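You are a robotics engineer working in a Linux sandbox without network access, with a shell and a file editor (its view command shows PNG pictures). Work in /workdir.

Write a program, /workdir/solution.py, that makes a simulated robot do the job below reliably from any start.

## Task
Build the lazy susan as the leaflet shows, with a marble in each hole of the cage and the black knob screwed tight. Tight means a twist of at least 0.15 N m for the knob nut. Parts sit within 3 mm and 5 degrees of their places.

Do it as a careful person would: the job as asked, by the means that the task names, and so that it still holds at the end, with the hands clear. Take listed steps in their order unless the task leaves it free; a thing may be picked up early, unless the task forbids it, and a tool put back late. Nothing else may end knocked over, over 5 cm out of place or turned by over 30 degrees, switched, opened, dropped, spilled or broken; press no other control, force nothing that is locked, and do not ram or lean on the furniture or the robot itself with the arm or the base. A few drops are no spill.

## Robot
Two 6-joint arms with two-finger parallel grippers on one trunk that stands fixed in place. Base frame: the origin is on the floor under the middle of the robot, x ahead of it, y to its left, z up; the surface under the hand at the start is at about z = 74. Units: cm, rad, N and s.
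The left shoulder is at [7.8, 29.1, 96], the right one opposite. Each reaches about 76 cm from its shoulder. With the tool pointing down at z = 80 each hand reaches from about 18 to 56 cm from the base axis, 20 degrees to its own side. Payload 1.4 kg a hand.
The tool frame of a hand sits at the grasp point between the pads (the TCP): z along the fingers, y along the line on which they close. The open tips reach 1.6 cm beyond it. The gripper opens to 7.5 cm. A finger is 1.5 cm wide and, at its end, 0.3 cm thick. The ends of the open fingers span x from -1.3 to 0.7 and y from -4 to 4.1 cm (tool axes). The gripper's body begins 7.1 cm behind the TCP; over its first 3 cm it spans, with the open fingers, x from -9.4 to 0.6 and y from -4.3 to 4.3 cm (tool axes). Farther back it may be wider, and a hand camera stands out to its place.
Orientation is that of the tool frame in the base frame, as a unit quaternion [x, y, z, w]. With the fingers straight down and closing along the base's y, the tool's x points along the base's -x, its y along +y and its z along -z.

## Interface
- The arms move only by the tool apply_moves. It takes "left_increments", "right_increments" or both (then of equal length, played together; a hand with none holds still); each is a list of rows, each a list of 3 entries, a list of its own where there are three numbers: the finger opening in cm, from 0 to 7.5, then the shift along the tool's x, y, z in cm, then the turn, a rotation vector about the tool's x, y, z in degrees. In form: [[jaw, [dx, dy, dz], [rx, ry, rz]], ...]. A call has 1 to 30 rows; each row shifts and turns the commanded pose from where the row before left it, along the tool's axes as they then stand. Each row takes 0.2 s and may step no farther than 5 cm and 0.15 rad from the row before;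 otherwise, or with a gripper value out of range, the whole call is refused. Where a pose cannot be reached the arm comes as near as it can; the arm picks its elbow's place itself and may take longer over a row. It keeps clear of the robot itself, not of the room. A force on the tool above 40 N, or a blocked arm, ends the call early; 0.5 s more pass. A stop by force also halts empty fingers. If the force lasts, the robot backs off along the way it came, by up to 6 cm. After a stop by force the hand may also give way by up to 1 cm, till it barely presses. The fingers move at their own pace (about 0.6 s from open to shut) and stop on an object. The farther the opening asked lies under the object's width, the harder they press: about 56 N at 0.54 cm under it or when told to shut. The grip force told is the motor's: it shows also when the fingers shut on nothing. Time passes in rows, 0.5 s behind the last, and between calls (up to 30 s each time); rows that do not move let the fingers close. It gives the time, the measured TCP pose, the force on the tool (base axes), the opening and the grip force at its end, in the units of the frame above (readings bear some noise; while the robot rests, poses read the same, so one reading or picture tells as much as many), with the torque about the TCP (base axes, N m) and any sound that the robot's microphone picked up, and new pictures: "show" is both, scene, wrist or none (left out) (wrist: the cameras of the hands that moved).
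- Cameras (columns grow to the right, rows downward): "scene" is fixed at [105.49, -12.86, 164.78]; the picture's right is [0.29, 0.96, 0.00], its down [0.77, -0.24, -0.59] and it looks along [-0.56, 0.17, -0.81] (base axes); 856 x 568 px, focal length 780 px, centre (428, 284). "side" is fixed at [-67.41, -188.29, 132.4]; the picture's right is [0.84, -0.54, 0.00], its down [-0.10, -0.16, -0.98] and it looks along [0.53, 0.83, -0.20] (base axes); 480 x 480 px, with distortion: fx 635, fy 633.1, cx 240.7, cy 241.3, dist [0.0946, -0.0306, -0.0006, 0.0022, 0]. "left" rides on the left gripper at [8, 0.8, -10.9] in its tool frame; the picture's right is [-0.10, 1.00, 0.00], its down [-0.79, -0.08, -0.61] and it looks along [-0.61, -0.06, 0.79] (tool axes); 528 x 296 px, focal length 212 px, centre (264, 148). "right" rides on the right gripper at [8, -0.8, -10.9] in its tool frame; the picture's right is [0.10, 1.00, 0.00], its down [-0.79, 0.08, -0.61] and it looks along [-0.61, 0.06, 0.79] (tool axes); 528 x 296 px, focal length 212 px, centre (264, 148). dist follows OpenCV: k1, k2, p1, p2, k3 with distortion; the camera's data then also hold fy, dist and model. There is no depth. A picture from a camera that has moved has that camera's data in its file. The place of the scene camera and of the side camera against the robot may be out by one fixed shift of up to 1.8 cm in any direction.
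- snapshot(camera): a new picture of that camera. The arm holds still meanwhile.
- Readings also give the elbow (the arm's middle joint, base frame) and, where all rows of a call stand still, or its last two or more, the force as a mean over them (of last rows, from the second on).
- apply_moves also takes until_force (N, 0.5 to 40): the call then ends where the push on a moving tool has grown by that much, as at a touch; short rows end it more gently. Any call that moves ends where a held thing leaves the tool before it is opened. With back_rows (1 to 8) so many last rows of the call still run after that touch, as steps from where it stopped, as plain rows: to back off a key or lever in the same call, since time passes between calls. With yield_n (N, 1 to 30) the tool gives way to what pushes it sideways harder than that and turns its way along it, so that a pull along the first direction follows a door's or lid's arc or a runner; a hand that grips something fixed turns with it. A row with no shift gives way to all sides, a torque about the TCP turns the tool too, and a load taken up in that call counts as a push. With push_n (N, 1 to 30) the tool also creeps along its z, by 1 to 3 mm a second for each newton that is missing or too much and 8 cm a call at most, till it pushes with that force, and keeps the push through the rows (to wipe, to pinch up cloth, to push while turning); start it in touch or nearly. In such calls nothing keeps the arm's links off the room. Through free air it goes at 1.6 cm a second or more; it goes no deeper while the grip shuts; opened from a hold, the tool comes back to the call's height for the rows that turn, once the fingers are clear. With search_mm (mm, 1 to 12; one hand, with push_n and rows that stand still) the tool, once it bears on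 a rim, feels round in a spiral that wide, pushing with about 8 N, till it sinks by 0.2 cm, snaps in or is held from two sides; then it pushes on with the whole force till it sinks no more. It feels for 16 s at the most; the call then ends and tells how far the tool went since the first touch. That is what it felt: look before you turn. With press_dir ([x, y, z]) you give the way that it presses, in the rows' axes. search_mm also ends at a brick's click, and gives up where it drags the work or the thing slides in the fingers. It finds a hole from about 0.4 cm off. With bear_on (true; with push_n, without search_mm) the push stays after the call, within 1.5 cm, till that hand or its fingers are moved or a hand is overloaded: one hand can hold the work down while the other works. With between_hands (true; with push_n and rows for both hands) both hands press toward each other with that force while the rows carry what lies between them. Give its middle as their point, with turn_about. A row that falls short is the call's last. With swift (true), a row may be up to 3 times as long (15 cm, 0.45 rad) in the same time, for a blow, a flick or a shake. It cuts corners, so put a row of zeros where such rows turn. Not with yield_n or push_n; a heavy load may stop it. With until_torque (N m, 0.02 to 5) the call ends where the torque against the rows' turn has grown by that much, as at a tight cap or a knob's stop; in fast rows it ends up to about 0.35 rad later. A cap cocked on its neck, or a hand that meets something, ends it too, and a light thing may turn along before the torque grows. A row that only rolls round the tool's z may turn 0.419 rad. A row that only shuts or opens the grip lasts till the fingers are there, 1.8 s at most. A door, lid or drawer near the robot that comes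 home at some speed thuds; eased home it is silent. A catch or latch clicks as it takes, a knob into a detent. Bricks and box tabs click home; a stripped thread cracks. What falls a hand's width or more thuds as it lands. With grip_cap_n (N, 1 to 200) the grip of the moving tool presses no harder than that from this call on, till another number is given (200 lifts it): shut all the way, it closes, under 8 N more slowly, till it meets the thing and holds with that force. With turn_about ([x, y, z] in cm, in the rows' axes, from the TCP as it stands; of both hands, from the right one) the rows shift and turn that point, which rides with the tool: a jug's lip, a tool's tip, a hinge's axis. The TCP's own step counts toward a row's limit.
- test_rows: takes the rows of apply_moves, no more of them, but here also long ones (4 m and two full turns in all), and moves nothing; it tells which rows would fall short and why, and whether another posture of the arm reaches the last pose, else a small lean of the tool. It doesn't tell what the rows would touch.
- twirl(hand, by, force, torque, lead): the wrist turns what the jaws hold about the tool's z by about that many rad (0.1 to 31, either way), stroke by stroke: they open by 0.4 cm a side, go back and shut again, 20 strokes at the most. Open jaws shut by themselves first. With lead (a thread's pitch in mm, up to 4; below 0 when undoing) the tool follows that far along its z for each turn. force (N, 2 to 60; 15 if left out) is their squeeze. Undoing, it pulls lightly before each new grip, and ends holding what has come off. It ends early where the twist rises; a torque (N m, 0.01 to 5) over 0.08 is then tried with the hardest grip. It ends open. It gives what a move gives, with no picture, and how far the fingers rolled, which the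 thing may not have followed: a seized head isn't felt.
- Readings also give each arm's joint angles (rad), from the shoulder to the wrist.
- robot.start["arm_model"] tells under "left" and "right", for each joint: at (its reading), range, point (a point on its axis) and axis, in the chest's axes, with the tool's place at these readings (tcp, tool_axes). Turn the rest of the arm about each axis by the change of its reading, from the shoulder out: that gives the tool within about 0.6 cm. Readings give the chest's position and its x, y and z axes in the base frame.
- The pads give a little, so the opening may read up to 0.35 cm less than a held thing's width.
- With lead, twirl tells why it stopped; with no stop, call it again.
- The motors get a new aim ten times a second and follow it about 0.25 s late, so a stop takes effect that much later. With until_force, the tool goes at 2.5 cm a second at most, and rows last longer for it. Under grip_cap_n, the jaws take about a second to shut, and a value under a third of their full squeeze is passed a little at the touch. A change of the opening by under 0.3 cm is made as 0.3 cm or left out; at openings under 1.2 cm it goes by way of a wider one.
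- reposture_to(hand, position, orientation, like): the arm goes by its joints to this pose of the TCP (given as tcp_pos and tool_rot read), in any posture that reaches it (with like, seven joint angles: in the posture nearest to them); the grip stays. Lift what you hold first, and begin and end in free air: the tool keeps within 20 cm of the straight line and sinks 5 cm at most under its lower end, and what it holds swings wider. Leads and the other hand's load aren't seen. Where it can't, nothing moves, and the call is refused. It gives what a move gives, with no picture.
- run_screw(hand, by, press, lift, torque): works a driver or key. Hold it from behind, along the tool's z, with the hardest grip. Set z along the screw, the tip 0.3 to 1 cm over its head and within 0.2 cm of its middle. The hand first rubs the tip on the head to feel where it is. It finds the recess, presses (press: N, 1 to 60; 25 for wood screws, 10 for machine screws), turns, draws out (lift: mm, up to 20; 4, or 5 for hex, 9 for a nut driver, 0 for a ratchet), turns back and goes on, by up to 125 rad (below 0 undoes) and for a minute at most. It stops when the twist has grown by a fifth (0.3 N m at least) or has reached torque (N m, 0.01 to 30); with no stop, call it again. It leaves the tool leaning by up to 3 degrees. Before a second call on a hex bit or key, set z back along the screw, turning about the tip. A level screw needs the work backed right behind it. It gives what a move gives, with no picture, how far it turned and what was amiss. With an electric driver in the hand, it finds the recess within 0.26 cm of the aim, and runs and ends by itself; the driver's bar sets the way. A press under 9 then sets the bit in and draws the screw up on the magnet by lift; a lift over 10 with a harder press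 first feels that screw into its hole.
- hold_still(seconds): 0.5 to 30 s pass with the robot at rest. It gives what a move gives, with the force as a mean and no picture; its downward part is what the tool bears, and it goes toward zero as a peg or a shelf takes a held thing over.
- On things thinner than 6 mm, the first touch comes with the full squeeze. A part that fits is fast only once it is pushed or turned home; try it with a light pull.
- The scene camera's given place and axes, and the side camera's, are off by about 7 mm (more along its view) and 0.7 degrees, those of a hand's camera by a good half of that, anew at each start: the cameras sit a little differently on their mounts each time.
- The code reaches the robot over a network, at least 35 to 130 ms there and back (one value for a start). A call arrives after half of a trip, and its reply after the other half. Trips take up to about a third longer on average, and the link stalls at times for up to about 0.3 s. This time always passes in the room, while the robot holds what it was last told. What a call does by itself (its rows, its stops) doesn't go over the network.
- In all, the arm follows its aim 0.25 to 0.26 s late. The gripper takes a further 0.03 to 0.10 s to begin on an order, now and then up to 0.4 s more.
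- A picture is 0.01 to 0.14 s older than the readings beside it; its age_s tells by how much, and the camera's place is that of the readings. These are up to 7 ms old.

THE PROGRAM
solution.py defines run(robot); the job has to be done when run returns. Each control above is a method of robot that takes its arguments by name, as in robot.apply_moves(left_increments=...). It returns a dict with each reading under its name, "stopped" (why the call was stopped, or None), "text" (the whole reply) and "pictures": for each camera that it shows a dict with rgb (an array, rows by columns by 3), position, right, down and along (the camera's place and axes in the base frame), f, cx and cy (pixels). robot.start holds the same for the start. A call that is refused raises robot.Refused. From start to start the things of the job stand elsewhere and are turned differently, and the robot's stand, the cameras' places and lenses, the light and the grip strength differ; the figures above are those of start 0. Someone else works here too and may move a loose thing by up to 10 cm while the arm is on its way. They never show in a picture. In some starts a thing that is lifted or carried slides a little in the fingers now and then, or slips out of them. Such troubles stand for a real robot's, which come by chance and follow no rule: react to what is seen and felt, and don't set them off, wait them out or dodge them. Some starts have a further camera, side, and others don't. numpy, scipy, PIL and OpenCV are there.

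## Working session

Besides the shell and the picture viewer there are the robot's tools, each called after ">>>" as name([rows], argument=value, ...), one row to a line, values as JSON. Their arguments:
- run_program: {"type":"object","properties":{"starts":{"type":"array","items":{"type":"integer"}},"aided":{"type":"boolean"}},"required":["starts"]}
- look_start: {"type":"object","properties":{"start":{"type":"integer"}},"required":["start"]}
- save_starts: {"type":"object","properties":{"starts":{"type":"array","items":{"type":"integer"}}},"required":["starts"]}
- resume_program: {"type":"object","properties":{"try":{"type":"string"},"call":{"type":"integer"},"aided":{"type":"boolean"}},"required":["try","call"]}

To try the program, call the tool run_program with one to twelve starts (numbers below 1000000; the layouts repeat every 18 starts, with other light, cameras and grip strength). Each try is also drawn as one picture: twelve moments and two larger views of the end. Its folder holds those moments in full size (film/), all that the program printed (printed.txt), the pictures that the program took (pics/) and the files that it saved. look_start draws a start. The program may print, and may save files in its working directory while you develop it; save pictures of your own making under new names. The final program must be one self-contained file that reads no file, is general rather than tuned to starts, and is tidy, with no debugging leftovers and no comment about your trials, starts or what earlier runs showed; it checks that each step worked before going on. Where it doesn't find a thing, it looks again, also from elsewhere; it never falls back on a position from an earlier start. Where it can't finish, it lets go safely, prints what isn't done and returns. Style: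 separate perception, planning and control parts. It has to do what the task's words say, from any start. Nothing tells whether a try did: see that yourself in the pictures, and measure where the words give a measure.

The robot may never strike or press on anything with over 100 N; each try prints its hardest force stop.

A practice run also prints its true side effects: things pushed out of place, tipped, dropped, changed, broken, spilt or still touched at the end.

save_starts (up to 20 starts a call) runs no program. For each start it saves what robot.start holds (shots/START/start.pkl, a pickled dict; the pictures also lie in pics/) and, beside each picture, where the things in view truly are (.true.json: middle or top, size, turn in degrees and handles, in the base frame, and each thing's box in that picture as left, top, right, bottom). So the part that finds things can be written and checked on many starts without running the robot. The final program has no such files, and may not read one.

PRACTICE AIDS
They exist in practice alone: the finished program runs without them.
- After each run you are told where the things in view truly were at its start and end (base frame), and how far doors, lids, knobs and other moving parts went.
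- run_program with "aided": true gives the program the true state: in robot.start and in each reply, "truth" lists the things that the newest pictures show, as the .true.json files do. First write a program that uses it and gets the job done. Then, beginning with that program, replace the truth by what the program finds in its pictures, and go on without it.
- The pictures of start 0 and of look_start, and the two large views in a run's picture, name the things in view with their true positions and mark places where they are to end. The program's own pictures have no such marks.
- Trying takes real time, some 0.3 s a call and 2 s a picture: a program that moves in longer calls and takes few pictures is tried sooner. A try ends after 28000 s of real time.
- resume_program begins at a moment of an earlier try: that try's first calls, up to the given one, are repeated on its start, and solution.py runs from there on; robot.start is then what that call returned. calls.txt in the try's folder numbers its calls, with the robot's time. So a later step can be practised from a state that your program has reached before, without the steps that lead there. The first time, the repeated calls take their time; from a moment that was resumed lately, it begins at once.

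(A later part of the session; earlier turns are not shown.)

```bash
cd /workdir && cat src/a_geometry.py src/b_parts.py src/c_arm.py
```

```text
"""Builds the lazy susan: base, bush, cage, six marbles, top, washer, knob nut.

Lengths are in cm and angles in rad. A pose is a 4 x 4 matrix in the base frame.
The sections are: geometry, part models, arm model, perception, planning, control, the job.
"""
from collections import namedtuple
from copy import copy

import cv2
import numpy as np
from scipy.spatial.transform import Rotation

# ---------------------------------------------------------------- geometry

DEG = np.pi / 180
ALONG_X, ALONG_Y, UP = np.eye(3)


def unit(v):
    return v / np.maximum(np.linalg.norm(v, axis=-1, keepdims=True), 1e-9)


def rotation(vector):
    return cv2.Rodrigues(np.asarray(vector, float))[0]


def rotation_vector(matrix):
    return Rotation.from_matrix(matrix).as_rotvec()


def make_pose(place=(0, 0, 0), axes=None):
    pose = np.eye(4)
    pose[:3, 3] = place
    if axes is not None:
        pose[:3, :3] = axes
    return pose


def upright(place, yaw=0.0):
    return make_pose(place, rotation(yaw * UP))


def inverse(pose):
    return make_pose(-pose[:3, :3].T @ pose[:3, 3], pose[:3, :3].T)


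def apply(pose, points):
    return np.asarray(points, float) @ pose[:3, :3].T + pose[:3, 3]


def moved(pose, shift, turn=(0, 0, 0)):
    """The pose shifted, and turned about its own origin, along the base's axes."""
    return make_pose(pose[:3, 3] + shift, rotation(turn) @ pose[:3, :3])


def raised(pose, height):
    return moved(pose, height * UP)


def difference(a, b):
    """The shift and turn that take pose b to pose a."""
    return np.r_[a[:3, 3] - b[:3, 3], rotation_vector(a[:3, :3] @ b[:3, :3].T)]


def lever(offset):
    """Maps a small shift and turn about a point to the same motion about a point `offset` away."""
    matrix = np.eye(6)
    matrix[:3, 3:] = np.cross(np.eye(3), offset).T
    return matrix


def spread(across, up, lean, spin):
    """Covariance of a pose from its standard deviations."""
    return np.diag(np.square([across, across, up, lean, lean, spin]))


def turned_covariance(covariance, axes):
    both = np.kron(np.eye(2), axes)
    return both @ covariance @ both.T


def lean_of(pose):
    """The angle between a pose's z axis and the vertical."""
    return np.arccos(np.clip(pose[2, 2], -1, 1))


def levelled(pose):
    """The pose turned the shortest way so that its z axis is vertical."""
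    return moved(pose, 0, unit(np.cross(pose[:3, 2], UP)) * lean_of(pose))


def tool_axes(yaw, tilt, roll=0.0):
    """Fingers that point down and `tilt` forward along the heading `yaw`; with no roll they close level."""
    return rotation(yaw * UP) @ rotation([0, -tilt, 0]) @ rotation(roll * UP) @ np.diag([-1.0, 1.0, -1.0])


def heading(vector):
    return np.arctan2(vector[1], vector[0])


def yaw_of(tool):
    return np.arctan2(-tool[0, 1], tool[1, 1])


def apart(a, b):
    """Level distance between two points."""
    return np.hypot(a[0] - b[0], a[1] - b[1])


# ---------------------------------------------------------------- part models

TABLE_Z = 74.0

# How the colour changes across an edge, outward from the part's axis (weights of log R, G, B).
ANY = (0.0, 0.0, 0.0)
BRIGHTER, DARKER = (0.4, 0.4, 0.2), (-0.4, -0.4, -0.2)
BLUER, REDDER = (-0.8, 0.0, 0.8), (0.8, 0.0, -0.8)
WHITER, WOODIER = (-0.5, 0.1, 0.8), (0.5, -0.1, -0.8)
WARMER = (0.9, 0.2, -0.3)

Solid = namedtuple("Solid", "inner outer low high")
# A ring's `near` tone holds on the half toward the eye; None stands for an edge too faint to use.
Ring = namedtuple("Ring", "radius z near far at", defaults=[(0, 0)])
Wall = namedtuple("Wall", "radius low high tone")
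Ball = namedtuple("Ball", "radius z tone at", defaults=[(0, 0)])
# The colour on a circle about the axis, as ranges of what View.colours measures; glare may wash out a shiny one.
Paint = namedtuple("Paint", "radius z blueness yellowness brightness shiny", defaults=[(-9, 9)] * 3 + [False])
# The point `height` up a part's axis goes `depth` beyond the TCP, and the tips stay above the height `floor`.
Grip = namedtuple("Grip", "height depth floor opening width force")
Outline = namedtuple("Outline", "points tangents outward tones groups")


def subset(outline, keep):
    return Outline(*(field[keep] for field in outline))


def hidden(points, eye, solids):
    """Which points the solids, all about the z axis, hide from the eye."""
    covered, ray = np.zeros(len(points), bool), eye - points
    climb = np.where(abs(ray[:, 2]) < 1e-6, 1e-6, ray[:, 2])
    nearest = -(points * ray)[:, :2].sum(1) / np.maximum((ray[:, :2] ** 2).sum(1), 1e-9)
    for solid in solids:
        ends = np.array([solid.low + 0.03 - points[:, 2], solid.high - 0.03 - points[:, 2]]) / climb
        enter, leave = np.maximum(ends.min(0), 0), np.minimum(ends.max(0), 1)
        along = np.array([enter, leave, np.clip(nearest, enter, np.maximum(enter, leave))])
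        radii = np.linalg.norm(points[:, :2] + along[..., None] * ray[:, :2], axis=-1)
        covered |= (leave > enter) & (radii[2] < solid.outer - 0.03) & (radii.max(0) > solid.inner + 0.03)
    return covered


def circle(first, second, radius, spacing):
    """Unit vectors outward from and along a circle, about `spacing` apart."""
    count = int(np.clip(2 * np.pi * radius / spacing, 10, 120))
    angles = (np.arange(count)[:, None] + 0.5) * 2 * np.pi / count
    return np.cos(angles) * first + np.sin(angles) * second, np.cos(angles) * second - np.sin(angles) * first


def trace(feature, eye, spacing):
    """Points, tangents, outward directions and tones of one feature as seen from the eye."""
    if isinstance(feature, Wall):
        toward, distance = unit(eye * [1, 1, 0]), max(np.hypot(*eye[:2]), 1.01 * feature.radius)
        ahead = feature.radius / distance
        length = (feature.high - feature.low) * distance / np.linalg.norm(eye)
        count = int(np.clip(length / spacing, 2, 30))
        sides = np.repeat([[-1.0], [1.0]], count, 0)
        outward = ahead * toward + sides * np.sqrt(1 - ahead ** 2) * np.cross(UP, toward)
        heights = np.tile(np.linspace(feature.low, feature.high, count + 2)[1:-1], 2)
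        points = feature.radius * outward + heights[:, None] * UP
        return points, np.tile(UP, (2 * count, 1)), outward, np.tile(feature.tone, (2 * count, 1))
    centre = np.r_[feature.at, feature.z]
    toward = unit(eye - centre)
    side = unit(np.cross(UP, toward + 1e-6))
    if isinstance(feature, Ball):
        outward, tangents = circle(side, np.cross(toward, side), feature.radius, spacing)
        ahead = feature.radius / np.linalg.norm(eye - centre)
        points = centre + feature.radius * (ahead * toward + np.sqrt(1 - ahead ** 2) * outward)
        return points, tangents, outward, np.tile(feature.tone, (len(points), 1))
    outward, tangents = circle(side, np.cross(UP, side), feature.radius, spacing)
    points = centre + feature.radius * outward
    near = (outward * (eye - points)).sum(1) > 0
    keep = np.where(near, feature.near is not None, feature.far is not None)
    tones = np.where(near[:, None], feature.near or ANY, feature.far or ANY)
    return points[keep], tangents[keep], outward[keep], tones[keep]


class Shape:
    """A body of revolution about its z axis, with the origin under its foot.

    `facets` is how far it is from round, and `proof` the share of its edges that a picture has to bear out.
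    """

    def __init__(self, name, solids, features, paint=None, grip=None, silhouette=False, facets=0.0, proof=0.55):
        self.name, self.solids, self.features, self.paint, self.grip = name, solids, features, paint, grip
        self.silhouette, self.facets, self.proof = silhouette, facets, proof
        self.radius = max(solid.outer for solid in solids)
        self.height = max(solid.high for solid in solids)

    def outline(self, eye, spacing):
        """The edges that can be seen from the eye, in the shape's own frame."""
        traces = [trace(feature, eye, spacing) for feature in self.features]
        groups = np.repeat(np.arange(len(traces)), [len(t[0]) for t in traces])
        outline = Outline(*(np.concatenate(field) for field in zip(*traces)), groups)
        covered = hidden(outline.points, eye, self.solids)
        if self.silhouette:
            covered |= hidden(outline.points, 2 * outline.points - eye, self.solids)
        return subset(outline, ~covered)

    def centred(self):
        """The shape with only those features that don't depend on its turn about the axis."""
        shape = copy(self)
        shape.features = [feature for feature in self.features if not any(getattr(feature, "at", ()))]
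        return shape


def lifted(items, rise):
    """Solids or features, set higher by `rise`."""
    return [item._replace(**{key: getattr(item, key) + rise for key in ("z", "low", "high") if key in item._fields})
            for item in items]


HOLES = [(6.2 * np.cos(k * np.pi / 3), 6.2 * np.sin(k * np.pi / 3)) for k in range(6)]
BOLT_TIP = 9.6

BASE = Shape("base", [Solid(0, 9.5, 0, 2.0), Solid(0, 0.4, 2.0, BOLT_TIP)],
             [Ring(5.0, 2.0, WHITER, WHITER), Ring(7.4, 2.0, WOODIER, WOODIER), Ring(9.5, 2.0, None, ANY),
              Ring(9.5, 0, BRIGHTER, None)],
             Paint(6.2, 2.0, (-1.25, 0.7)), Grip(6.0, 0.0, 2.0, 4.0, 0.75, 200))
BUSH = Shape("bush", [Solid(0.45, 1.0, 0, 5.5)],
             [Ring(0.45, 5.5, BRIGHTER, BRIGHTER), Ring(1.0, 5.5, WOODIER, WOODIER), Wall(1.0, 0, 5.5, ANY),
              Ring(1.0, 0, ANY, None)],
             Paint(0.72, 5.5, (-1.5, 0.7), brightness=(-1.5, 9)), Grip(4.2, 0.0, 0.0, 4.0, 1.9, 200), proof=0.62)
CAGE = Shape("cage", [Solid(1.04, 8.1, 0, 0.71), Solid(1.04, 1.9, 0.71, 2.0)],
             [Ring(8.11, 0.71, DARKER, WOODIER), Ring(1.04, 2.0, BRIGHTER, BRIGHTER)]
             + [Ring(1.17, 0.71, BRIGHTER, BRIGHTER, hole) for hole in HOLES],
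             Paint(4.2, 0.71, (-1.15, 0.7)), Grip(1.55, 1.0, 0.78, 6.0, 3.7, 200))
MARBLE = Shape("marble", [Solid(0, 0.7, 0.4, 1.8), Solid(0, 1.0, 0.8, 1.4)], [Ball(1.05, 1.1, REDDER)],
               Paint(0.55, 1.1, (0.3, 9)), Grip(1.1, 0.85, 0.2, 3.6, 2.1, 15))
TOP = Shape("top", [Solid(1.05, 11.1, 0, 1.2), Solid(10.7, 11.1, 1.2, 2.3), Solid(1.05, 2.19, 1.2, 2.97)],
            [Ring(11.15, 2.1, DARKER, None), Ring(11.36, 2.07, None, ANY), Ring(10.74, 2.3, None, BRIGHTER),
             Ring(10.43, 1.22, None, DARKER), Ring(2.2, 2.97, DARKER, None), Ring(2.2, 1.3, BRIGHTER, None),
             Ring(1.05, 3.2, BRIGHTER, BRIGHTER)],
            Paint(6.2, 1.2, (-3.0, -0.5)), Grip(2.3, 1.0, 1.3, 6.5, 4.3, 200))
WASHER = Shape("washer", [Solid(0.45, 1.6, 0, 0.9)],
               [Ring(1.585, 0.9, ANY, ANY), Ring(1.585, 0, BLUER, None), Ring(0.45, 0.9, BRIGHTER, BRIGHTER)],
               Paint(1.05, 0.9, yellowness=(0.7, 9), shiny=True), Grip(0.55, 1.25, 0.07, 5.0, 3.1, 200), proof=0.7)
KNOB = Shape("knob", [Solid(0, 1.14, 0, 2.0), Solid(0, 1.73, 2.0, 3.69), Solid(0, 1.4, 3.69, 4.1)],
             [Ring(1.4, 4.1, None, ANY), Ring(1.73, 3.69, None, WARMER), Wall(1.73, 2.0, 3.69, WARMER),
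              Ring(1.73, 2.0, WARMER, None), Wall(1.14, 0, 2.0, WARMER), Ring(1.14, 0, WARMER, None)],
             Paint(0.9, 2.3, (-1.15, 0.7), brightness=(-9, 0.2)), Grip(3.0, 0.6, 2.2, 5.5, 3.4, 25),
             silhouette=True, facets=0.04, proof=0.6)

# How high each part's foot lies over the table when it sits in its place.
SEATS = {BUSH: 2.0, CAGE: 2.08, MARBLE: 2.0, TOP: 4.2, WASHER: 7.45, KNOB: 8.35}


def assembly(parts, filled=()):
    """The base with these parts on it and marbles in these holes, with the edges that then show."""
    solids = BASE.solids + [solid for part in parts for solid in lifted(part.solids, SEATS[part])]
    if TOP in parts:
        features = lifted(TOP.features[:-1], SEATS[TOP])
        features += lifted(WASHER.features[:2], SEATS[WASHER]) if WASHER in parts else []
    elif CAGE in parts:
        empty = [feature for feature in CAGE.features[2:] if feature.at not in filled]
        marbles = [MARBLE.features[0]._replace(at=hole) for hole in filled]
        features = BASE.features[2:] + lifted(CAGE.features[:1] + empty, SEATS[CAGE]) + lifted(marbles, SEATS[MARBLE])
    else:
        features = BASE.features
    clear = 0.2 + max([7.5] + [SEATS[part] + part.height for part in parts])
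    return Shape("stack", solids, features, grip=BASE.grip._replace(height=clear + 0.6, depth=1.0, floor=clear))


# A finger's corners in the tool frame, with y counted outward from its pad.
FINGER = np.array([[-4.61, 0, -4.43], [-1.18, 0, 0.7], [-0.27, 0, 1.52], [0.46, 0, 1.58], [0.65, 0.24, 1.44],
                   [0.66, 0.5, -0.04], [0.69, 0.72, -1.35], [0.71, 1.83, -4.03], [0.7, 3.6, -6.0],
                   [-4.6, 3.6, -7.0], [-4.6, 0, -7.0], [0.7, 0, -7.0]])


class Fingers:
    """The outline of a hand's own two fingers in its camera, in the tool frame."""

    # Two corners, the direction away from the finger, and how many points lie between.
    EDGES = [(0, 1, (-1, 0, 0.6), 14), (1, 2, (-1, 0, 0.8), 3), (3, 4, (0, 0, 1), 3), (4, 5, (0, 1, 0), 8),
             (5, 6, (0, 1, 0), 8), (6, 7, (0, 1, 0), 10)]
    radius, height, facets, silhouette = 0, 0, 0, False

    def __init__(self, opening):
        self.corners = [(FINGER + [0, opening / 2, 0]) * [1, side, 1] for side in (-1, 1)]

    def outline(self, eye, spacing):
        rows = [(corners[a] + (k + 0.5) / count * (corners[b] - corners[a]), unit(corners[b] - corners[a]),
                 np.multiply(away, [1, side, 1]), BRIGHTER, 0)
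                for side, corners in zip((-1, 1), self.corners)
                for a, b, away, count in self.EDGES for k in range(count)]
        return Outline(*(np.array(field) for field in zip(*rows)))

    def hulls(self):
        """Sets of corners whose convex hulls cover the fingers, and one for the rack behind them."""
        fingers = [corners[piece] for corners in self.corners for piece in (np.r_[0:8], np.r_[0, 7:12])]
        return fingers, np.array([[x, y, -6.5] for x in (-9.4, 0.6) for y in (-4.8, 4.8)])


# ---------------------------------------------------------------- arm model

JOINTS = [0, 1, 3, 4, 5, 6]
# A level thing on the table as a hand's camera saw it. Sightings with one `landmark` share its place.
Sighting = namedtuple("Sighting", "joints reading in_camera covariance landmark")


class ArmModel:
    """One arm's kinematics as its motors tell them, and the learnt errors of those readings."""

    # Joint offsets, give under the arm's weight, camera shift and turn, the foot's shift and turn.
    ERROR_SIGMA = np.r_[np.array([0.5, 1, 1, 3, 3, 3]) * DEG, np.array([0.15, 0.2, 0.5, 1]) * DEG,
                        [0.1] * 3, [0.3 * DEG] * 3, 0.2, 0.2, 0.4, 0.4 * DEG, 0.7 * DEG, 0.2 * DEG]
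    LINK_MASSES = np.array([1.4, 1.0, 0.5, 0.9])
    HAND_CORNERS = [[x, side * y, z] for side in (-1, 1)
                    for x, y, z in [(0, 4.5, 0), (1, 7, -7), (-7, 6, -8), (9.5, 0, -10.5)]]

    def __init__(self, start, side, mount):
        model = start["arm_model"][side]
        chest = make_pose(start["chest position"], np.array(start["chest axes"]).T)
        self.home = np.array(model["at"])[JOINTS]
        self.limits = np.array(model["range"])[JOINTS]
        self.points = apply(chest, np.array(model["point"])[JOINTS])
        self.axes = unit(np.array(model["axis"])[JOINTS] @ chest[:3, :3].T)
        axes = Rotation.from_matrix(np.array(model["tool_axes"]).T).as_matrix()
        self.tool = chest @ make_pose(model["tcp"], axes)
        self.foot = self.points[0]
        self.errors = np.zeros(len(self.ERROR_SIGMA))
        self.covariance = np.diag(self.ERROR_SIGMA ** 2)
        self.mount = mount
        self.sightings = []
        self.origin = np.zeros(3)

    def chain(self, joints):
        """The tool's pose, and each joint's axis and a point on it."""
        turn, shift, axes, points = np.eye(3), np.zeros(3), [], []
        for axis, point, angle in zip(self.axes, self.points, joints - self.home):
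            axes.append(turn @ axis)
            points.append(turn @ point + shift)
            turn = turn @ rotation(axis * angle)
            shift = points[-1] - turn @ point
        return make_pose(shift, turn) @ self.tool, np.array(axes), np.array(points)

    @staticmethod
    def jacobian(place, axes, points):
        return np.r_[np.cross(axes, place - points).T, axes.T]

    def solve(self, pose, guess=None):
        """Joint angles for a pose as read, or None where it is out of reach."""
        if guess is None:
            guess = self.home.copy()
            guess[1:] = 0.4, 1.5, 1.0, 1.57, 0
            swing = heading(pose[:3, 3] - self.foot) - heading(self.points[3] - self.foot)
            guess[0] += swing * self.axes[0, 2]
        joints, weight = guess.copy(), np.array([1, 1, 1, 20, 20, 20])
        for _ in range(30):
            tool, axes, points = self.chain(joints)
            miss = weight * difference(pose, tool)
            if np.linalg.norm(miss) < 2e-3:
                return joints
            slope = weight[:, None] * self.jacobian(tool[:3, 3], axes, points)
            step = np.linalg.solve(slope.T @ slope + 0.05 * np.eye(6), slope.T @ miss)
            joints = np.clip(joints + step / max(1, 2 * abs(step).max()), *self.limits.T)
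        return None

    def swing(self, joints, point, shift):
        """The tool's turn when the three big joints alone shift a point that rides on it."""
        _, axes, points = self.chain(joints)
        slope = self.jacobian(point, axes[:3], points[:3])
        return slope[3:] @ np.linalg.solve(slope[:3], shift)

    def weight_moments(self, joints):
        """Roughly the moments (N m) that the arm's weight puts on its joints."""
        tool, axes, points = self.chain(joints)
        centres = [points[1:3].mean(0), points[2:4].mean(0), points[4], points[5] + 4 * tool[:3, 2]]
        moments = np.zeros(6)
        for joint, first in zip((1, 2, 3, 4), (0, 1, 2, 3)):
            arm = self.LINK_MASSES[first:] @ (centres[first:] - points[joint])
            moments[joint] = axes[joint] @ np.cross(arm, -0.098 * UP)
        return moments

    def correct(self, joints, tool):
        """The camera's true pose for a tool pose as read, and its derivatives by the errors."""
        e, moments = self.errors, self.weight_moments(joints)
        bent, axes, points = self.chain(joints + e[:6] + np.r_[0, e[6:10], 0] * moments)
        foot = moved(make_pose(self.foot), e[16:19] + self.origin, e[19:22]) @ make_pose(-self.foot)
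        flange = foot @ bent @ inverse(self.chain(joints)[0]) @ tool
        camera = flange @ moved(self.mount, e[10:13], e[13:16])
        by_joint = self.jacobian(camera[:3, 3], axes, points)
        slope = np.c_[by_joint, (by_joint * moments)[:, 1:5], np.kron(np.eye(2), flange[:3, :3]),
                      lever(camera[:3, 3] - self.foot)]
        return camera, slope

    def true_tool(self, joints, tool):
        return self.correct(joints, tool)[0] @ inverse(self.mount)

    def as_read(self, pose, guess=None):
        """The reading and the joint angles at which the fingers truly have this pose."""
        tool, joints = pose, guess
        if joints is None:
            joints = self.solve(moved(pose, 6 * unit(self.foot - pose[:3, 3])))
        for _ in range(3):
            if joints is None:
                break
            read = self.chain(joints)[0]
            tool = read @ inverse(self.true_tool(joints, read)) @ pose
            joints = self.solve(tool, joints)
        return tool, joints

    def reaches(self, pose, margin=2.0):
        """Whether the arm gets to this pose with a margin to stretch farther and to turn every joint."""
        joints = self.as_read(moved(pose, margin * self.outward(pose[:3, 3])))[1]
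        return joints is not None and (abs(joints[:, None] - self.limits) > 0.05).all()

    def clears_body(self, pose):
        """Whether the hand keeps off the arm's own column and off the beam that carries both arms."""
        corners = apply(pose, self.HAND_CORNERS) - self.foot
        by_beam, by_column = corners[corners[:, 2] < -5.4], corners[corners[:, 2] < 15]
        return (by_beam[:, 0] > 11).all() and (np.hypot(*by_column.T[:2]) > 7.5).all()

    def outward(self, point):
        return unit((point - self.foot) * [1, 1, 0])

    def bearing(self, point):
        return heading(point - self.foot)

    def learn(self, sighting):
        """Fits the errors so that all sightings so far show their landmarks level, on the table and in one place."""
        self.sightings.append(sighting)
        landmarks = sorted({s.landmark for s in self.sightings})
        count = len(self.errors)
        known = np.diag(np.r_[self.ERROR_SIGMA ** -2, np.full(2 * len(landmarks), 1e-8)])
        for _ in range(3):
            equations = [self.equations(s, np.equal(landmarks, s.landmark)) for s in self.sightings]
            slopes, misses = (np.array(field) for field in zip(*equations))
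            pull, trust = -known[:, :count] @ self.errors, np.ones(len(misses))
            for _ in range(4):
                normal = known + np.einsum("k,kia,kib->ab", trust, slopes, slopes)
                step = np.linalg.solve(normal, pull + np.einsum("k,kia,ki->a", trust, slopes, misses))
                trust = 1 / (1 + ((misses - slopes @ step) ** 2).sum(1) / 15)
            self.errors = self.errors + step[:count]
        self.covariance = np.linalg.inv(normal)[:count, :count]

    def equations(self, sighting, landmark):
        """A sighting's five whitened equations in the errors and the landmarks' places."""
        camera, slope = self.correct(sighting.joints, sighting.reading)
        seen = camera @ sighting.in_camera
        outward = lever(seen[:3, 3] - camera[:3, 3])
        noise = (sighting.covariance + outward @ spread(0.08, 0.08, 0.15 * DEG, 0.15 * DEG) @ outward.T)[:5, :5]
        whiten = np.linalg.inv(np.linalg.cholesky(noise))
        miss = np.r_[TABLE_Z * UP - seen[:3, 3], np.cross(seen[:3, 2], UP)[:2]]
        return whiten @ np.c_[(outward @ slope)[:5], -np.kron(landmark, np.eye(5, 2))], whiten @ miss
```

```bash
cd /workdir && cat src/d_perception.py src/e_planning.py
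```

```text
# ---------------------------------------------------------------- perception

GAMMA = 2.2
# Where something is believed to be; `support` is the share of its edges in view that a picture bore out.
Thing = namedtuple("Thing", "shape pose covariance support", defaults=[0.0])


class View:
    """A hand camera's picture, its pose with the covariance `doubt`, and the fingers that hide part of it."""

    def __init__(self, picture, camera, doubt, tool=None, opening=0.0):
        self.light = cv2.GaussianBlur((picture["rgb"].astype("f4") / 255) ** GAMMA, (0, 0), 0.6)
        self.camera, self.eye, self.doubt, self.tool, self.opening = camera, camera[:3, 3], doubt, tool, opening
        self.focal, self.centre = picture["f"], np.array([picture["cx"], picture["cy"]]) - 0.5
        self.size = np.array(self.light.shape[1::-1])
        self.gradients = {}
        self.fingers, self.rack = np.zeros((2, *self.light.shape[:2]), np.uint8)
        if tool is not None:
            fingers, rack = Fingers(opening).hulls()
            for mask, corners in [(self.fingers, piece) for piece in fingers] + [(self.rack, rack)]:
                hull = cv2.convexHull(np.int32(np.round(self.project(apply(tool, corners)))))
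                cv2.fillPoly(mask, [hull], 1)
                cv2.polylines(mask, [hull], True, 1, 7)
        self.brightness = np.median(self.light.mean(2)[(self.fingers | self.rack) == 0])

    def project(self, points):
        local = (points - self.eye) @ self.camera[:3, :3]
        return self.focal * local[..., :2] / np.maximum(local[..., 2:], 0.5) + self.centre

    def pixel_size(self, point):
        return max((point - self.eye) @ self.camera[:3, 2], 5.0) / self.focal

    def doubt_at(self, point):
        """The covariance that the camera's own uncertain pose lends to a thing at this point."""
        outward = lever(point - self.eye)
        return outward @ self.doubt @ outward.T

    def cells(self, pixels):
        column, row = np.moveaxis(np.clip(np.round(pixels), 0, self.size - 1).astype(int), -1, 0)
        return row, column

    def shows(self, points, dark=False):
        """Which points lie in the picture and clear of the hand; a dark thing is lost against the fingers."""
        pixels = self.project(points)
        cells = self.cells(pixels)
        free = self.fingers[cells] == 0
        if self.tool is not None and not dark:
            free |= abs((points - self.tool[:3, 3]) @ self.tool[:3, 1]) < self.opening / 2 - 0.25
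        return free & (self.rack[cells] == 0) & ((pixels >= 3) & (pixels < self.size - 3)).all(-1)

    def hides(self, points, things, margin):
        """Which points lie behind any of these things."""
        covered = np.zeros(len(points), bool)
        for thing in things:
            back = inverse(thing.pose)
            grown = [Solid(0, s.outer + margin, s.low - margin / 2, s.high + margin / 2) for s in thing.shape.solids]
            covered |= hidden(apply(back, points), apply(back, self.eye), grown)
        return covered

    def edges(self, shape, pose, spacing, blockers):
        """A shape's outline in the base frame, with its pixels and their normals."""
        size = self.pixel_size(pose[:3, 3])
        local = shape.outline(apply(inverse(pose), self.eye), spacing * size)
        turn = pose[:3, :3].T
        outline = Outline(apply(pose, local.points), local.tangents @ turn, local.outward @ turn, *local[3:])
        outline = subset(outline, ~self.hides(outline.points, blockers, 2 * size))
        pixels = self.project(outline.points)
        normals = unit(self.project(outline.points + 0.01 * outline.tangents) - pixels)[:, ::-1] * [1, -1]
        away = self.project(outline.points + 0.01 * outline.outward) - pixels
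        return outline, pixels, normals * np.where((away * normals).sum(1) < 0, -1, 1)[:, None]

    def gradient(self, blur):
        """Steps of log colour along the columns and the rows."""
        if blur not in self.gradients:
            smooth = cv2.GaussianBlur(np.log(self.light + 0.01), (0, 0), blur) * (blur + 0.7)
            self.gradients[blur] = np.stack([cv2.Sobel(smooth, -1, 1, 0), cv2.Sobel(smooth, -1, 0, 1)], 2) / 4
        return self.gradients[blur]

    def find_edges(self, pixels, normals, tones, reach):
        """For each pixel, the offset along its normal of the likeliest edge, and that edge's contrast."""
        offsets = np.arange(-reach - 1, reach + 1.01, 0.5)
        line = pixels[:, None] + offsets[:, None] * normals[:, None]
        beside = normals[:, None, ::-1] * [1, -1]
        profile = sum(cv2.remap(self.light, (line + k * beside).astype("f4"), None, cv2.INTER_CUBIC,
                                borderMode=cv2.BORDER_REPLICATE) for k in (-1, 0, 1)) / 3
        steps = (profile[:, 2:] - profile[:, :-2]) / (abs(profile.mean(1, keepdims=True)) + 0.01)
        response = np.where(tones.any(1)[:, None], (steps * tones[:, None]).sum(-1),
                            0.55 * np.linalg.norm(steps, axis=-1))
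        before, middle, after = response[:, :-2], response[:, 1:-1], response[:, 2:]
        offsets = offsets[2:-2]
        liking = np.sqrt(np.maximum(middle, 0)) * np.exp(-0.5 * (offsets / reach) ** 2)
        liking *= (middle >= before) & (middle > after)
        best = np.arange(len(pixels)), liking.argmax(1)
        bend = np.minimum(before[best] - 2 * middle[best] + after[best], -1e-6)
        between = np.clip(0.25 * (before[best] - after[best]) / bend, -0.5, 0.5)
        return offsets[best[1]] + between, np.where(liking[best] > 0, middle[best], 0)

    def colours(self, points):
        """The logs of blueness, yellowness and brightness (against the whole picture's) at these points."""
        red, green, blue = np.moveaxis(self.light[self.cells(self.project(points))] + 0.004, -1, 0)
        return np.log([blue / red, green ** 2 / (red * blue), (red + green + blue) / (3 * self.brightness)])

    def clutter(self, points, sharp_only=False):
        """How strong an edge shows at each point (0 to 1); unseen points count as doubtful."""
        cells = self.cells(self.project(points))
        fine, coarse = (np.sqrt((self.gradient(blur)[cells] ** 2).sum((-1, -2)) / 3) for blur in (1.0, 3.0))
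        strength = 1.6 * fine - 0.8 * coarse if sharp_only else fine
        return np.where(self.shows(points, dark=True), np.clip((strength - 0.12) / 0.2, 0, 1), 0.1)


def painted(view, shape, pose, shifts=np.zeros((1, 3))):
    """Whether the picture has the shape's colour at each of these shifts of a pose."""
    paint = shape.paint
    points = apply(pose, paint.radius * circle(ALONG_X, ALONG_Y, 1, 0.5)[0] + paint.z * UP) + shifts[:, None]
    shown = view.shows(points)
    colours = view.colours(points)
    right = np.all([(low < value) & (value < high) for value, (low, high) in zip(colours, paint[2:5])], 0)
    right |= paint.shiny & (colours[2] > 0.25)
    return (right & shown).sum(1) > 0.6 * shown.sum(1)


def match(view, shape, pose, shifts, blur, blockers=()):
    """How well the picture shows the shape at each of these small shifts of a pose (-1 to 1)."""
    outline, _, normals = view.edges(shape, pose, 2 * blur + 1, blockers)
    if len(normals) < 6:
        return np.zeros(len(shifts))
    signed, members = outline.tones.any(1), np.bincount(outline.groups)
    tones = np.where(signed[:, None], outline.tones, BRIGHTER)
    scores = []
    for chunk in np.array_split(shifts, len(shifts) // 2000 + 1):
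        points = outline.points + chunk[:, None]
        steps = np.einsum("knac,nc->kna", view.gradient(blur)[view.cells(view.project(points))], tones)
        across, along = (steps * normals).sum(-1), (steps * normals[:, ::-1] * [1, -1]).sum(-1)
        strength = np.where(signed, across, abs(across)) - abs(along)
        weights = view.shows(points, shape.silhouette) / np.sqrt(members[outline.groups])
        whole = np.maximum(weights.sum(1), 0.55 * np.sqrt(members).sum())
        scores.append((weights * strength / (abs(strength) + 0.12)).sum(1) / whole)
    return np.concatenate(scores)


def grid(*spans):
    """All sums of steps along the given (direction, reach, step) spans."""
    shifts = np.zeros((1, 3))
    for direction, reach, step in spans:
        count = np.round(reach / step)
        line = np.arange(-count, count + 1)[:, None] * step * np.asarray(direction)
        shifts = (shifts[:, None] + line).reshape(-1, 3)
    return shifts


def refine(view, shape, pose, prior, covariance, blockers=(), reaches=(3, 2, 1.5, 1.5)):
    """Pulls a pose onto the picture's edges, weighed against a prior pose with this covariance."""
    known, slack = np.linalg.inv(covariance), shape.facets / view.pixel_size(pose[:3, 3])
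    for reach in np.add(reaches, slack):
        outline, pixels, normals = view.edges(shape, pose, 2.5, blockers)
        shown = view.shows(outline.points, shape.silhouette)
        outline, pixels, normals = subset(outline, shown), pixels[shown], normals[shown]
        if len(pixels) < 8:
            return Thing(shape, prior, covariance)
        misses, contrasts = view.find_edges(pixels, normals, outline.tones, reach)
        local = (outline.points - view.eye) @ view.camera[:3, :3]
        by_point = np.c_[normals, -(normals * local[:, :2]).sum(1) / local[:, 2]] @ view.camera[:3, :3].T
        by_point *= view.focal / local[:, 2:]
        # Each feature's edge may also lie a little inward or outward as a whole.
        members = np.eye(outline.groups.max() + 1)[outline.groups]
        slope = np.c_[by_point, np.cross(outline.points - pose[:3, 3], by_point), members]
        held = np.eye(slope.shape[1]) / 0.2 ** 2
        held[:6, :6] = known
        pull = np.r_[known @ difference(prior, pose), np.zeros(members.shape[1])]
        trust, left = contrasts ** 2 / (contrasts ** 2 + 0.08 ** 2) / (0.4 + slack) ** 2, misses
        for width in (reach, 0.5 * reach, 0.3 * reach + 0.5 * slack):
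            weighted = slope.T * trust / (1 + (left / width) ** 2)
            normal = weighted @ slope + held
            step = np.linalg.solve(normal, weighted @ misses + pull)
            left = misses - slope @ step
        pose = moved(pose, step[:3], step[3:6])
    shares = 1 / np.sqrt(members.sum(0))[outline.groups]
    support = np.average((abs(left) < 0.8 + slack) * np.minimum(contrasts / 0.08, 1), weights=shares)
    return Thing(shape, pose, np.linalg.inv(normal)[:6, :6], support)


def locate(view, shape, prior, covariance, blockers=()):
    """Looks for a shape wherever the prior's covariance lets it be, and fits it there."""
    middle = apply(prior, [0, 0, shape.height / 2])
    size, sight = view.pixel_size(middle), unit(middle - view.eye)
    variances, directions = np.linalg.eigh(covariance[:3, :3])
    spans, blur = [], 1.0 if shape.radius < 15 * size or variances[2] < (4 * size) ** 2 else 2.0
    for sigma, direction in zip(np.sqrt(variances), directions.T):
        in_picture = np.linalg.norm(np.cross(direction, sight)) + shape.radius / (size * view.focal)
        spans.append((direction, 3 * sigma, max(1.5 * blur * size / min(in_picture, 1.0), sigma / 6)))
    shifts = grid(*spans)
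    distances = np.einsum("ka,ab,kb->k", shifts, np.linalg.inv(covariance[:3, :3]), shifts)
    shifts, distances = shifts[distances < 10], distances[distances < 10]
    scores = match(view, shape, prior, shifts, blur, blockers) - 0.005 * distances
    start = moved(prior, shifts[scores.argmax()])
    return refine(view, shape, start, prior, covariance, blockers, (2 + 1.5 * blur, 3, 2, 1.5, 1.5))


def recognise(view, thing, blockers=()):
    """The thing where the picture shows it, near where it was believed to be; None if it isn't there.

    Its colour has to be right too, unless it is large in the picture and nearly all its edges fit.
    """
    shape, pose = thing.shape, thing.pose
    covariance = thing.covariance + view.doubt_at(pose[:3, 3])
    round_shape = shape.centred()
    if len(round_shape.features) < len(shape.features) and covariance[5, 5] > (3 * DEG) ** 2:
        rough = locate(view, round_shape, pose, covariance, blockers).pose
        spins = [upright(0, angle) for angle in np.arange(-30, 30, 2) * DEG]
        spin = max(spins, key=lambda s: match(view, shape, rough @ s, np.zeros((1, 3)), 1.0, blockers)[0])
        fit = refine(view, shape, rough @ spin, pose @ spin, covariance, blockers)
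    else:
        fit = locate(view, shape, pose, covariance, blockers)
    if fit.support > 0.92 and shape.radius > 12 * view.pixel_size(fit.pose[:3, 3]):
        return fit
    return fit if fit.support > shape.proof and (not shape.paint or painted(view, shape, fit.pose)[0]) else None


def scan(view, shape, place, reach, rise=0.5, blockers=()):
    """Upright things of this shape within `reach` of a place and about `rise` of its height, likeliest first."""
    cell, round_shape, hits = 6.0, shape.centred(), []
    for centre in place + grid((ALONG_X, reach, cell), (ALONG_Y, reach, cell)):
        pixel, size = view.project(centre), view.pixel_size(centre)
        drop = view.eye[2] - centre[2]
        if (pixel < -20).any() or (pixel > view.size + 20).any() or apart(centre, view.eye) > 2.2 * drop:
            continue
        blur = 1.0 if shape.radius < 15 * size else 2.0
        step, depth = 1.5 * blur * size, rise + np.sqrt(view.doubt_at(centre)[2, 2])
        sight = (view.eye - centre) / drop
        shifts = grid((ALONG_X, cell / 2, step), (ALONG_Y, cell / 2, step), (sight, depth, step * drop / shape.radius))
        if shape.paint:
            shifts = shifts[painted(view, shape, upright(centre), shifts)]
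        if len(shifts):
            scores = match(view, round_shape, upright(centre), shifts, blur, blockers)
            hits += [(scores[k], centre + shifts[k]) for k in np.flatnonzero(scores > 0.2)]
    tried, found = [], []
    for _, spot in sorted(hits, key=lambda hit: -hit[0]):
        if len(tried) < 12 and all(apart(spot, other) > 1.6 * shape.radius for other in tried):
            tried.append(spot)
            guess = Thing(shape, upright(spot), spread(0.3, rise, 0.5 * DEG, 30 * DEG))
            found.append(recognise(view, guess, blockers))
    return sorted(filter(None, found), key=lambda thing: -thing.support)


def find_again(view, thing, reach=12.0, blockers=(), wanted=lambda thing: True):
    """The thing where it was believed to be, or else the nearest like it within reach; None if there is none."""
    found = recognise(view, thing, blockers)
    if found and wanted(found):
        return found
    others = filter(wanted, scan(view, thing.shape, thing.pose[:3, 3], reach, blockers=blockers))
    return min(others, key=lambda other: apart(other.pose[:3, 3], thing.pose[:3, 3]) - 50 * other.support, default=None)


def on_table(pose):
    """The level pose on the table right under this one."""
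    return upright(np.r_[pose[:2, 3], TABLE_Z], heading(pose[:3, 0]))


def at_rest(thing, across=0.2):
    """What to expect of a thing that was just seen, given that it stands level."""
    up = np.sqrt(thing.covariance[2, 2] + 0.1 ** 2)
    return thing._replace(pose=levelled(thing.pose), covariance=spread(across, up, 0.3 * DEG, 5 * DEG))


def measure_mount(picture, opening, mount):
    """The camera's pose in the frame of the fingers, from where it shows them; None if they aren't clear."""
    outward = lever(-mount[:3, 3])
    covariance = outward @ spread(0.3, 0.3, 0.3 * DEG, 0.3 * DEG) @ outward.T
    fit = locate(View(picture, mount, None), Fingers(opening), np.eye(4), covariance)
    return inverse(fit.pose) @ mount if fit.support > 0.6 else None


def measure_load(view, load):
    """Where a held part lies now, in the tool frame; None if it doesn't show between the fingers."""
    outward = lever(load.pose[:3, 3] - [0, 0, 0.8])
    ahead, pivot = (0.1, 0.1) if load.shape is MARBLE else (0.3, 2.5)
    fits = []
    for slack in (0.3, 1, 3):
        in_grip = np.diag(np.square([ahead * slack, 0.05, 0.3 * slack, 0.7 * DEG, pivot * slack * DEG, 0.7 * DEG]))
        covariance = turned_covariance(outward @ in_grip @ outward.T, view.tool[:3, :3])
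        fits.append(locate(view, load.shape, view.tool @ load.pose, covariance))
    fit = fits[np.argmax([fit.support - 0.08 * k for k, fit in enumerate(fits)])]
    return fit._replace(pose=inverse(view.tool) @ fit.pose) if fit.support > 0.45 else None


def filled_holes(view, stack, before):
    """The cage's holes that hold a marble; one that the picture doesn't show stays as it was before."""
    filled = []
    for hole in HOLES:
        seat = stack.pose @ make_pose([*hole, SEATS[MARBLE]])
        points = apply(seat, MARBLE.paint.radius * circle(ALONG_X, ALONG_Y, 1, 0.5)[0] + MARBLE.paint.z * UP)
        shown = view.shows(points, dark=True) & ~view.hides(points, [stack._replace(shape=assembly([BUSH]))], 0.3)
        blue = view.colours(points)[0] > MARBLE.paint.blueness[0]
        if blue[shown].mean() > 0.6 if shown.mean() > 0.4 else hole in before:
            filled.append(hole)
    return filled
# ---------------------------------------------------------------- planning

CRUISE_Z = TABLE_Z + BOLT_TIP + 1.8
# From an arm's foot: as far as it picks things up, and as far as it works from straight above.
FARTHEST, FARTHEST_WORK = 68.0, 44.5

# Views for learning an arm's errors: yaw from the bearing, tilt, side lean (degrees), aim to the side, distance.
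CALIBRATION_VIEWS = [(0, 15, 0, 0, 33), (40, 10, 0, 0, 31), (30, 15, 0, -0.5, 31), (15, 15, 20, 0, 30),
                     (0, 35, 0, 0, 31), (-15, 15, -20, 0, 30), (-30, 15, 0, 0.5, 31), (-65, 0, 0, 0, 27),
                     (0, 0, 0, 0, 25)]
# Where to look for a bare place, from the middle of the table's near part.
SITE_VIEWS = [(0, -12, 0), (0, 12, 0), (-8, 0, 0)]
# Two rounds of views over the table: bearing (degrees), distance from the arm's foot, tilt (degrees).
SURVEY_ROUNDS = [[(-28, 23, 0), (-22, 39, 4), (25, 39, 4), (32, 23, 0)],
                 [(45, 32, 5), (0, 46, 15), (-50, 34, 5), (0, 20, -10)]]


def lowest(tool, opening, load=None):
    """The height of the lowest point of the fingers and of what they hold."""
    points = apply(tool, np.concatenate(Fingers(opening).corners))
    if load:
        rim = load.shape.radius * circle(ALONG_X, ALONG_Y, 1, 1)[0]
        points = np.r_[points, apply(tool @ load.pose, rim)]
    return points[:, 2].min()


def backed(tool, distance):
    return tool @ make_pose([0, 0, -distance])


def gripping(thing, axes):
    """The tool pose with these axes that grips a thing."""
    grip = thing.shape.grip
    tool = make_pose(apply(thing.pose, grip.height * UP) - axes @ [-0.05, 0, grip.depth], axes)
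    too_low = thing.pose[2, 3] + grip.floor - lowest(tool, grip.opening)
    return backed(tool, max(too_low, 0) / -axes[2, 2])


def surface_points(things):
    """Points on the upper rims of the things' solids."""
    rims = [apply(thing.pose, solid.outer * circle(ALONG_X, ALONG_Y, solid.outer, 0.5)[0] + solid.high * UP)
            for thing in things for solid in thing.shape.solids]
    return np.concatenate([np.zeros((0, 3)), *rims])


def collides(tool, opening, points, margin):
    """Whether any of the points lies within a margin beside the fingers, the gripper's body or its camera."""
    x, y, z = apply(inverse(tool), points).T
    front = np.interp(z, [-4.4, 0.7, 1.6], [-4.6, -1.2, -0.3])
    thickness = np.interp(z, [-6, -4, -1.4, 1.6], [3.6, 1.8, 0.7, 0.3])
    beside = abs(y) - opening / 2
    finger = (z < 1.6) & (x > front - margin) & (x < 0.7 + margin) & (beside > -margin) & (beside < thickness + margin)
    body = (z < margin - 7.1) & (x > -9.4 - margin) & (x < 0.7 + margin) & (abs(y) < 4.5 + margin)
    camera = np.linalg.norm([x - 8, y, z + 10.9], axis=0) < 3 + margin
    return (finger | body | camera).any()


def finger_clutter(view, tool, thing):
    """How much of the way that the fingertips close along is crossed by sharp edges, such as a tray's wall."""
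    shape = thing.shape
    way = np.linspace(shape.radius + 0.2, shape.grip.opening / 2 + 0.6, 12)
    points = apply(tool, [[x, side * y, z] for side in (-1, 1) for z, front in ((1.5, -0.7), (0.8, -1.3), (0, -1.9))
                          for x in np.linspace(front, 0.9, 9) for y in way])
    drum = thing._replace(shape=Shape("", [Solid(0, shape.radius, 0, shape.height)], []))
    edges = view.clutter(points, sharp_only=True) * ~view.hides(points, [drum], 0.3)
    return edges.reshape(-1, len(way)).max(1).mean()


def plan_grasp(model, thing, obstacles=(), view=None, failed_yaws=()):
    """The tool pose for gripping a thing that is within reach and clearest of what lies around; else None."""
    bearing, points, options = model.bearing(thing.pose[:3, 3]), surface_points(obstacles), []
    small = thing.shape in (MARBLE, WASHER, KNOB)
    for swing in np.arange(-105, 106, 15) * DEG if small else np.array([-15, 0, 15]) * DEG:
        for tilt in np.arange(0, 49, 4) * DEG:
            sideways = thing.shape is MARBLE and tilt < 17 * DEG
            tool = gripping(thing, tool_axes(bearing, tilt, swing) if sideways else tool_axes(bearing + swing, tilt))
            if model.reaches(raised(tool, 2.5)):
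                cost = 0.06 * abs(swing) + 0.15 * tilt + 0.2 * tilt * abs(swing)
                cost += sum(weight * collides(tool, thing.shape.grip.opening, points, margin)
                            for margin, weight in ((0.1, 1.0), (0.5, 0.1), (1.0, 0.03)))
                cost += sum(0.5 * np.cos(yaw_of(tool) - yaw) ** 8 for yaw in failed_yaws)
                cost += sum(0.3 * (not model.clears_body(backed(tool, distance))) for distance in (0, 9.5))
                options.append((cost + (0.6 * finger_clutter(view, tool, thing) if view and small else 0), tool))
                break
    return min(options, key=lambda option: option[0])[1] if options else None


def carrying(load, target, yaw):
    """The tool pose, of about this yaw, that brings a held part to the target pose."""
    spin = yaw - yaw_of(target @ inverse(load.pose))
    return target @ upright(0, spin) @ inverse(load.pose)


def pulled_in(model, pose):
    """The pose, drawn toward the arm's foot as far as it takes to be within reach."""
    inward = -model.outward(pose[:3, 3])
    return next((p for p in (moved(pose, k * inward) for k in range(9)) if model.reaches(p, 0.7)), pose)


def glide(start, goal):
    """Poses along a straight line, turning about the vertical the way that doesn't wind the wrist up."""
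    spin = yaw_of(goal) - yaw_of(start)
    rest = difference(moved(goal, 0, -spin * UP), start)
    count = int(max(np.linalg.norm(rest[:3]) / 3.0, abs(spin) / 0.13, np.linalg.norm(rest[3:]) / 0.13)) + 1
    return [moved(moved(start, f * rest[:3], f * rest[3:]), 0, f * spin * UP) for f in np.arange(1, count + 1) / count]


def route(model, start, goal, opening, load, height):
    """Poses that go up to a clear height, across and down to the goal."""
    ends = [pulled_in(model, raised(pose, max(height - lowest(pose, opening, load), 0))) for pose in (start, goal)]
    across = [raised(pose, max(height - lowest(pose, opening, load), 0)) for pose in glide(*ends)]
    return glide(start, ends[0]) + across + glide(ends[1], goal)


def viewpoint(model, target, swing, tilt, lean, aside, distance):
    """A tool pose from which the camera shows the target above the fingers; None if there is none in reach."""
    for k in (0, 1, -1, 2, -2, 3, -3, 4):
        axes = tool_axes(model.bearing(target) + swing * DEG, (tilt + 6 * k) * DEG) @ rotation([lean * DEG, 0, 0])
        eye = target - (distance + 2 * max(k, 0)) * axes @ model.mount[:3, :3] @ unit(np.array([aside, -0.25, 1]))
        tool = make_pose(eye - axes @ model.mount[:3, 3], axes)
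        if lowest(tool, 7.5) > CRUISE_Z and model.clears_body(tool) and model.reaches(tool):
            return tool
    return None


def survey_poses(model, views):
    poses = [make_pose(model.foot * [1, 1, 0] + rotation(bearing * DEG * UP) @ [distance, 0, TABLE_Z + 21],
                       tool_axes(bearing * DEG, tilt * DEG)) for bearing, distance, tilt in views]
    return [pose for pose in poses if model.clears_body(pose) and model.reaches(pose, 0.5)]


def rest_pose(model, centre):
    """A pose out of the other hand's way, from which the camera shows the place of the work."""
    place = np.array([27.0, centre[1] + 33 * np.sign(model.foot[1]), TABLE_Z + 23])
    yaw = model.bearing(place) + np.clip(heading(centre - place) - model.bearing(place), -70 * DEG, 70 * DEG)
    return make_pose(place, tool_axes(yaw, 22 * DEG))


def choose_site(views, base, feet):
    """A bare place on the table for the base, where both hands reach it from straight above."""
    spots = grid((ALONG_X, 14, 0.25), (ALONG_Y, 14, 0.25))
    radii = np.linalg.norm(spots, axis=1)
    weights = np.interp(radii, [10.3, 10.4, 14], [0.05, 0.004, 0])

    def cost(site):
        points = site + spots
        shown = np.array([view.shows(points, dark=True) & ~view.hides(points, [base], 1.2) for view in views])
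        clutter = (0.01 + (shown * [view.clutter(points) for view in views]).sum(0)) / (0.1 + shown.sum(0))
        clutter *= apart(points.T, base.pose[:3, 3]) > 11
        distances = np.array([apart(site, foot) for foot in feet])
        return weights @ clutter + 0.1 * (np.maximum(distances - 39, 0) ** 2).sum()

    middle = np.mean(feet, 0) * [1, 1, 0] + [29, 0, TABLE_Z]
    sites = middle + grid((ALONG_X, 5, 1), (ALONG_Y, 12, 1.5))
    return min((site for site in sites if max(apart(site, foot) for foot in feet) < FARTHEST_WORK - 1), key=cost)
```

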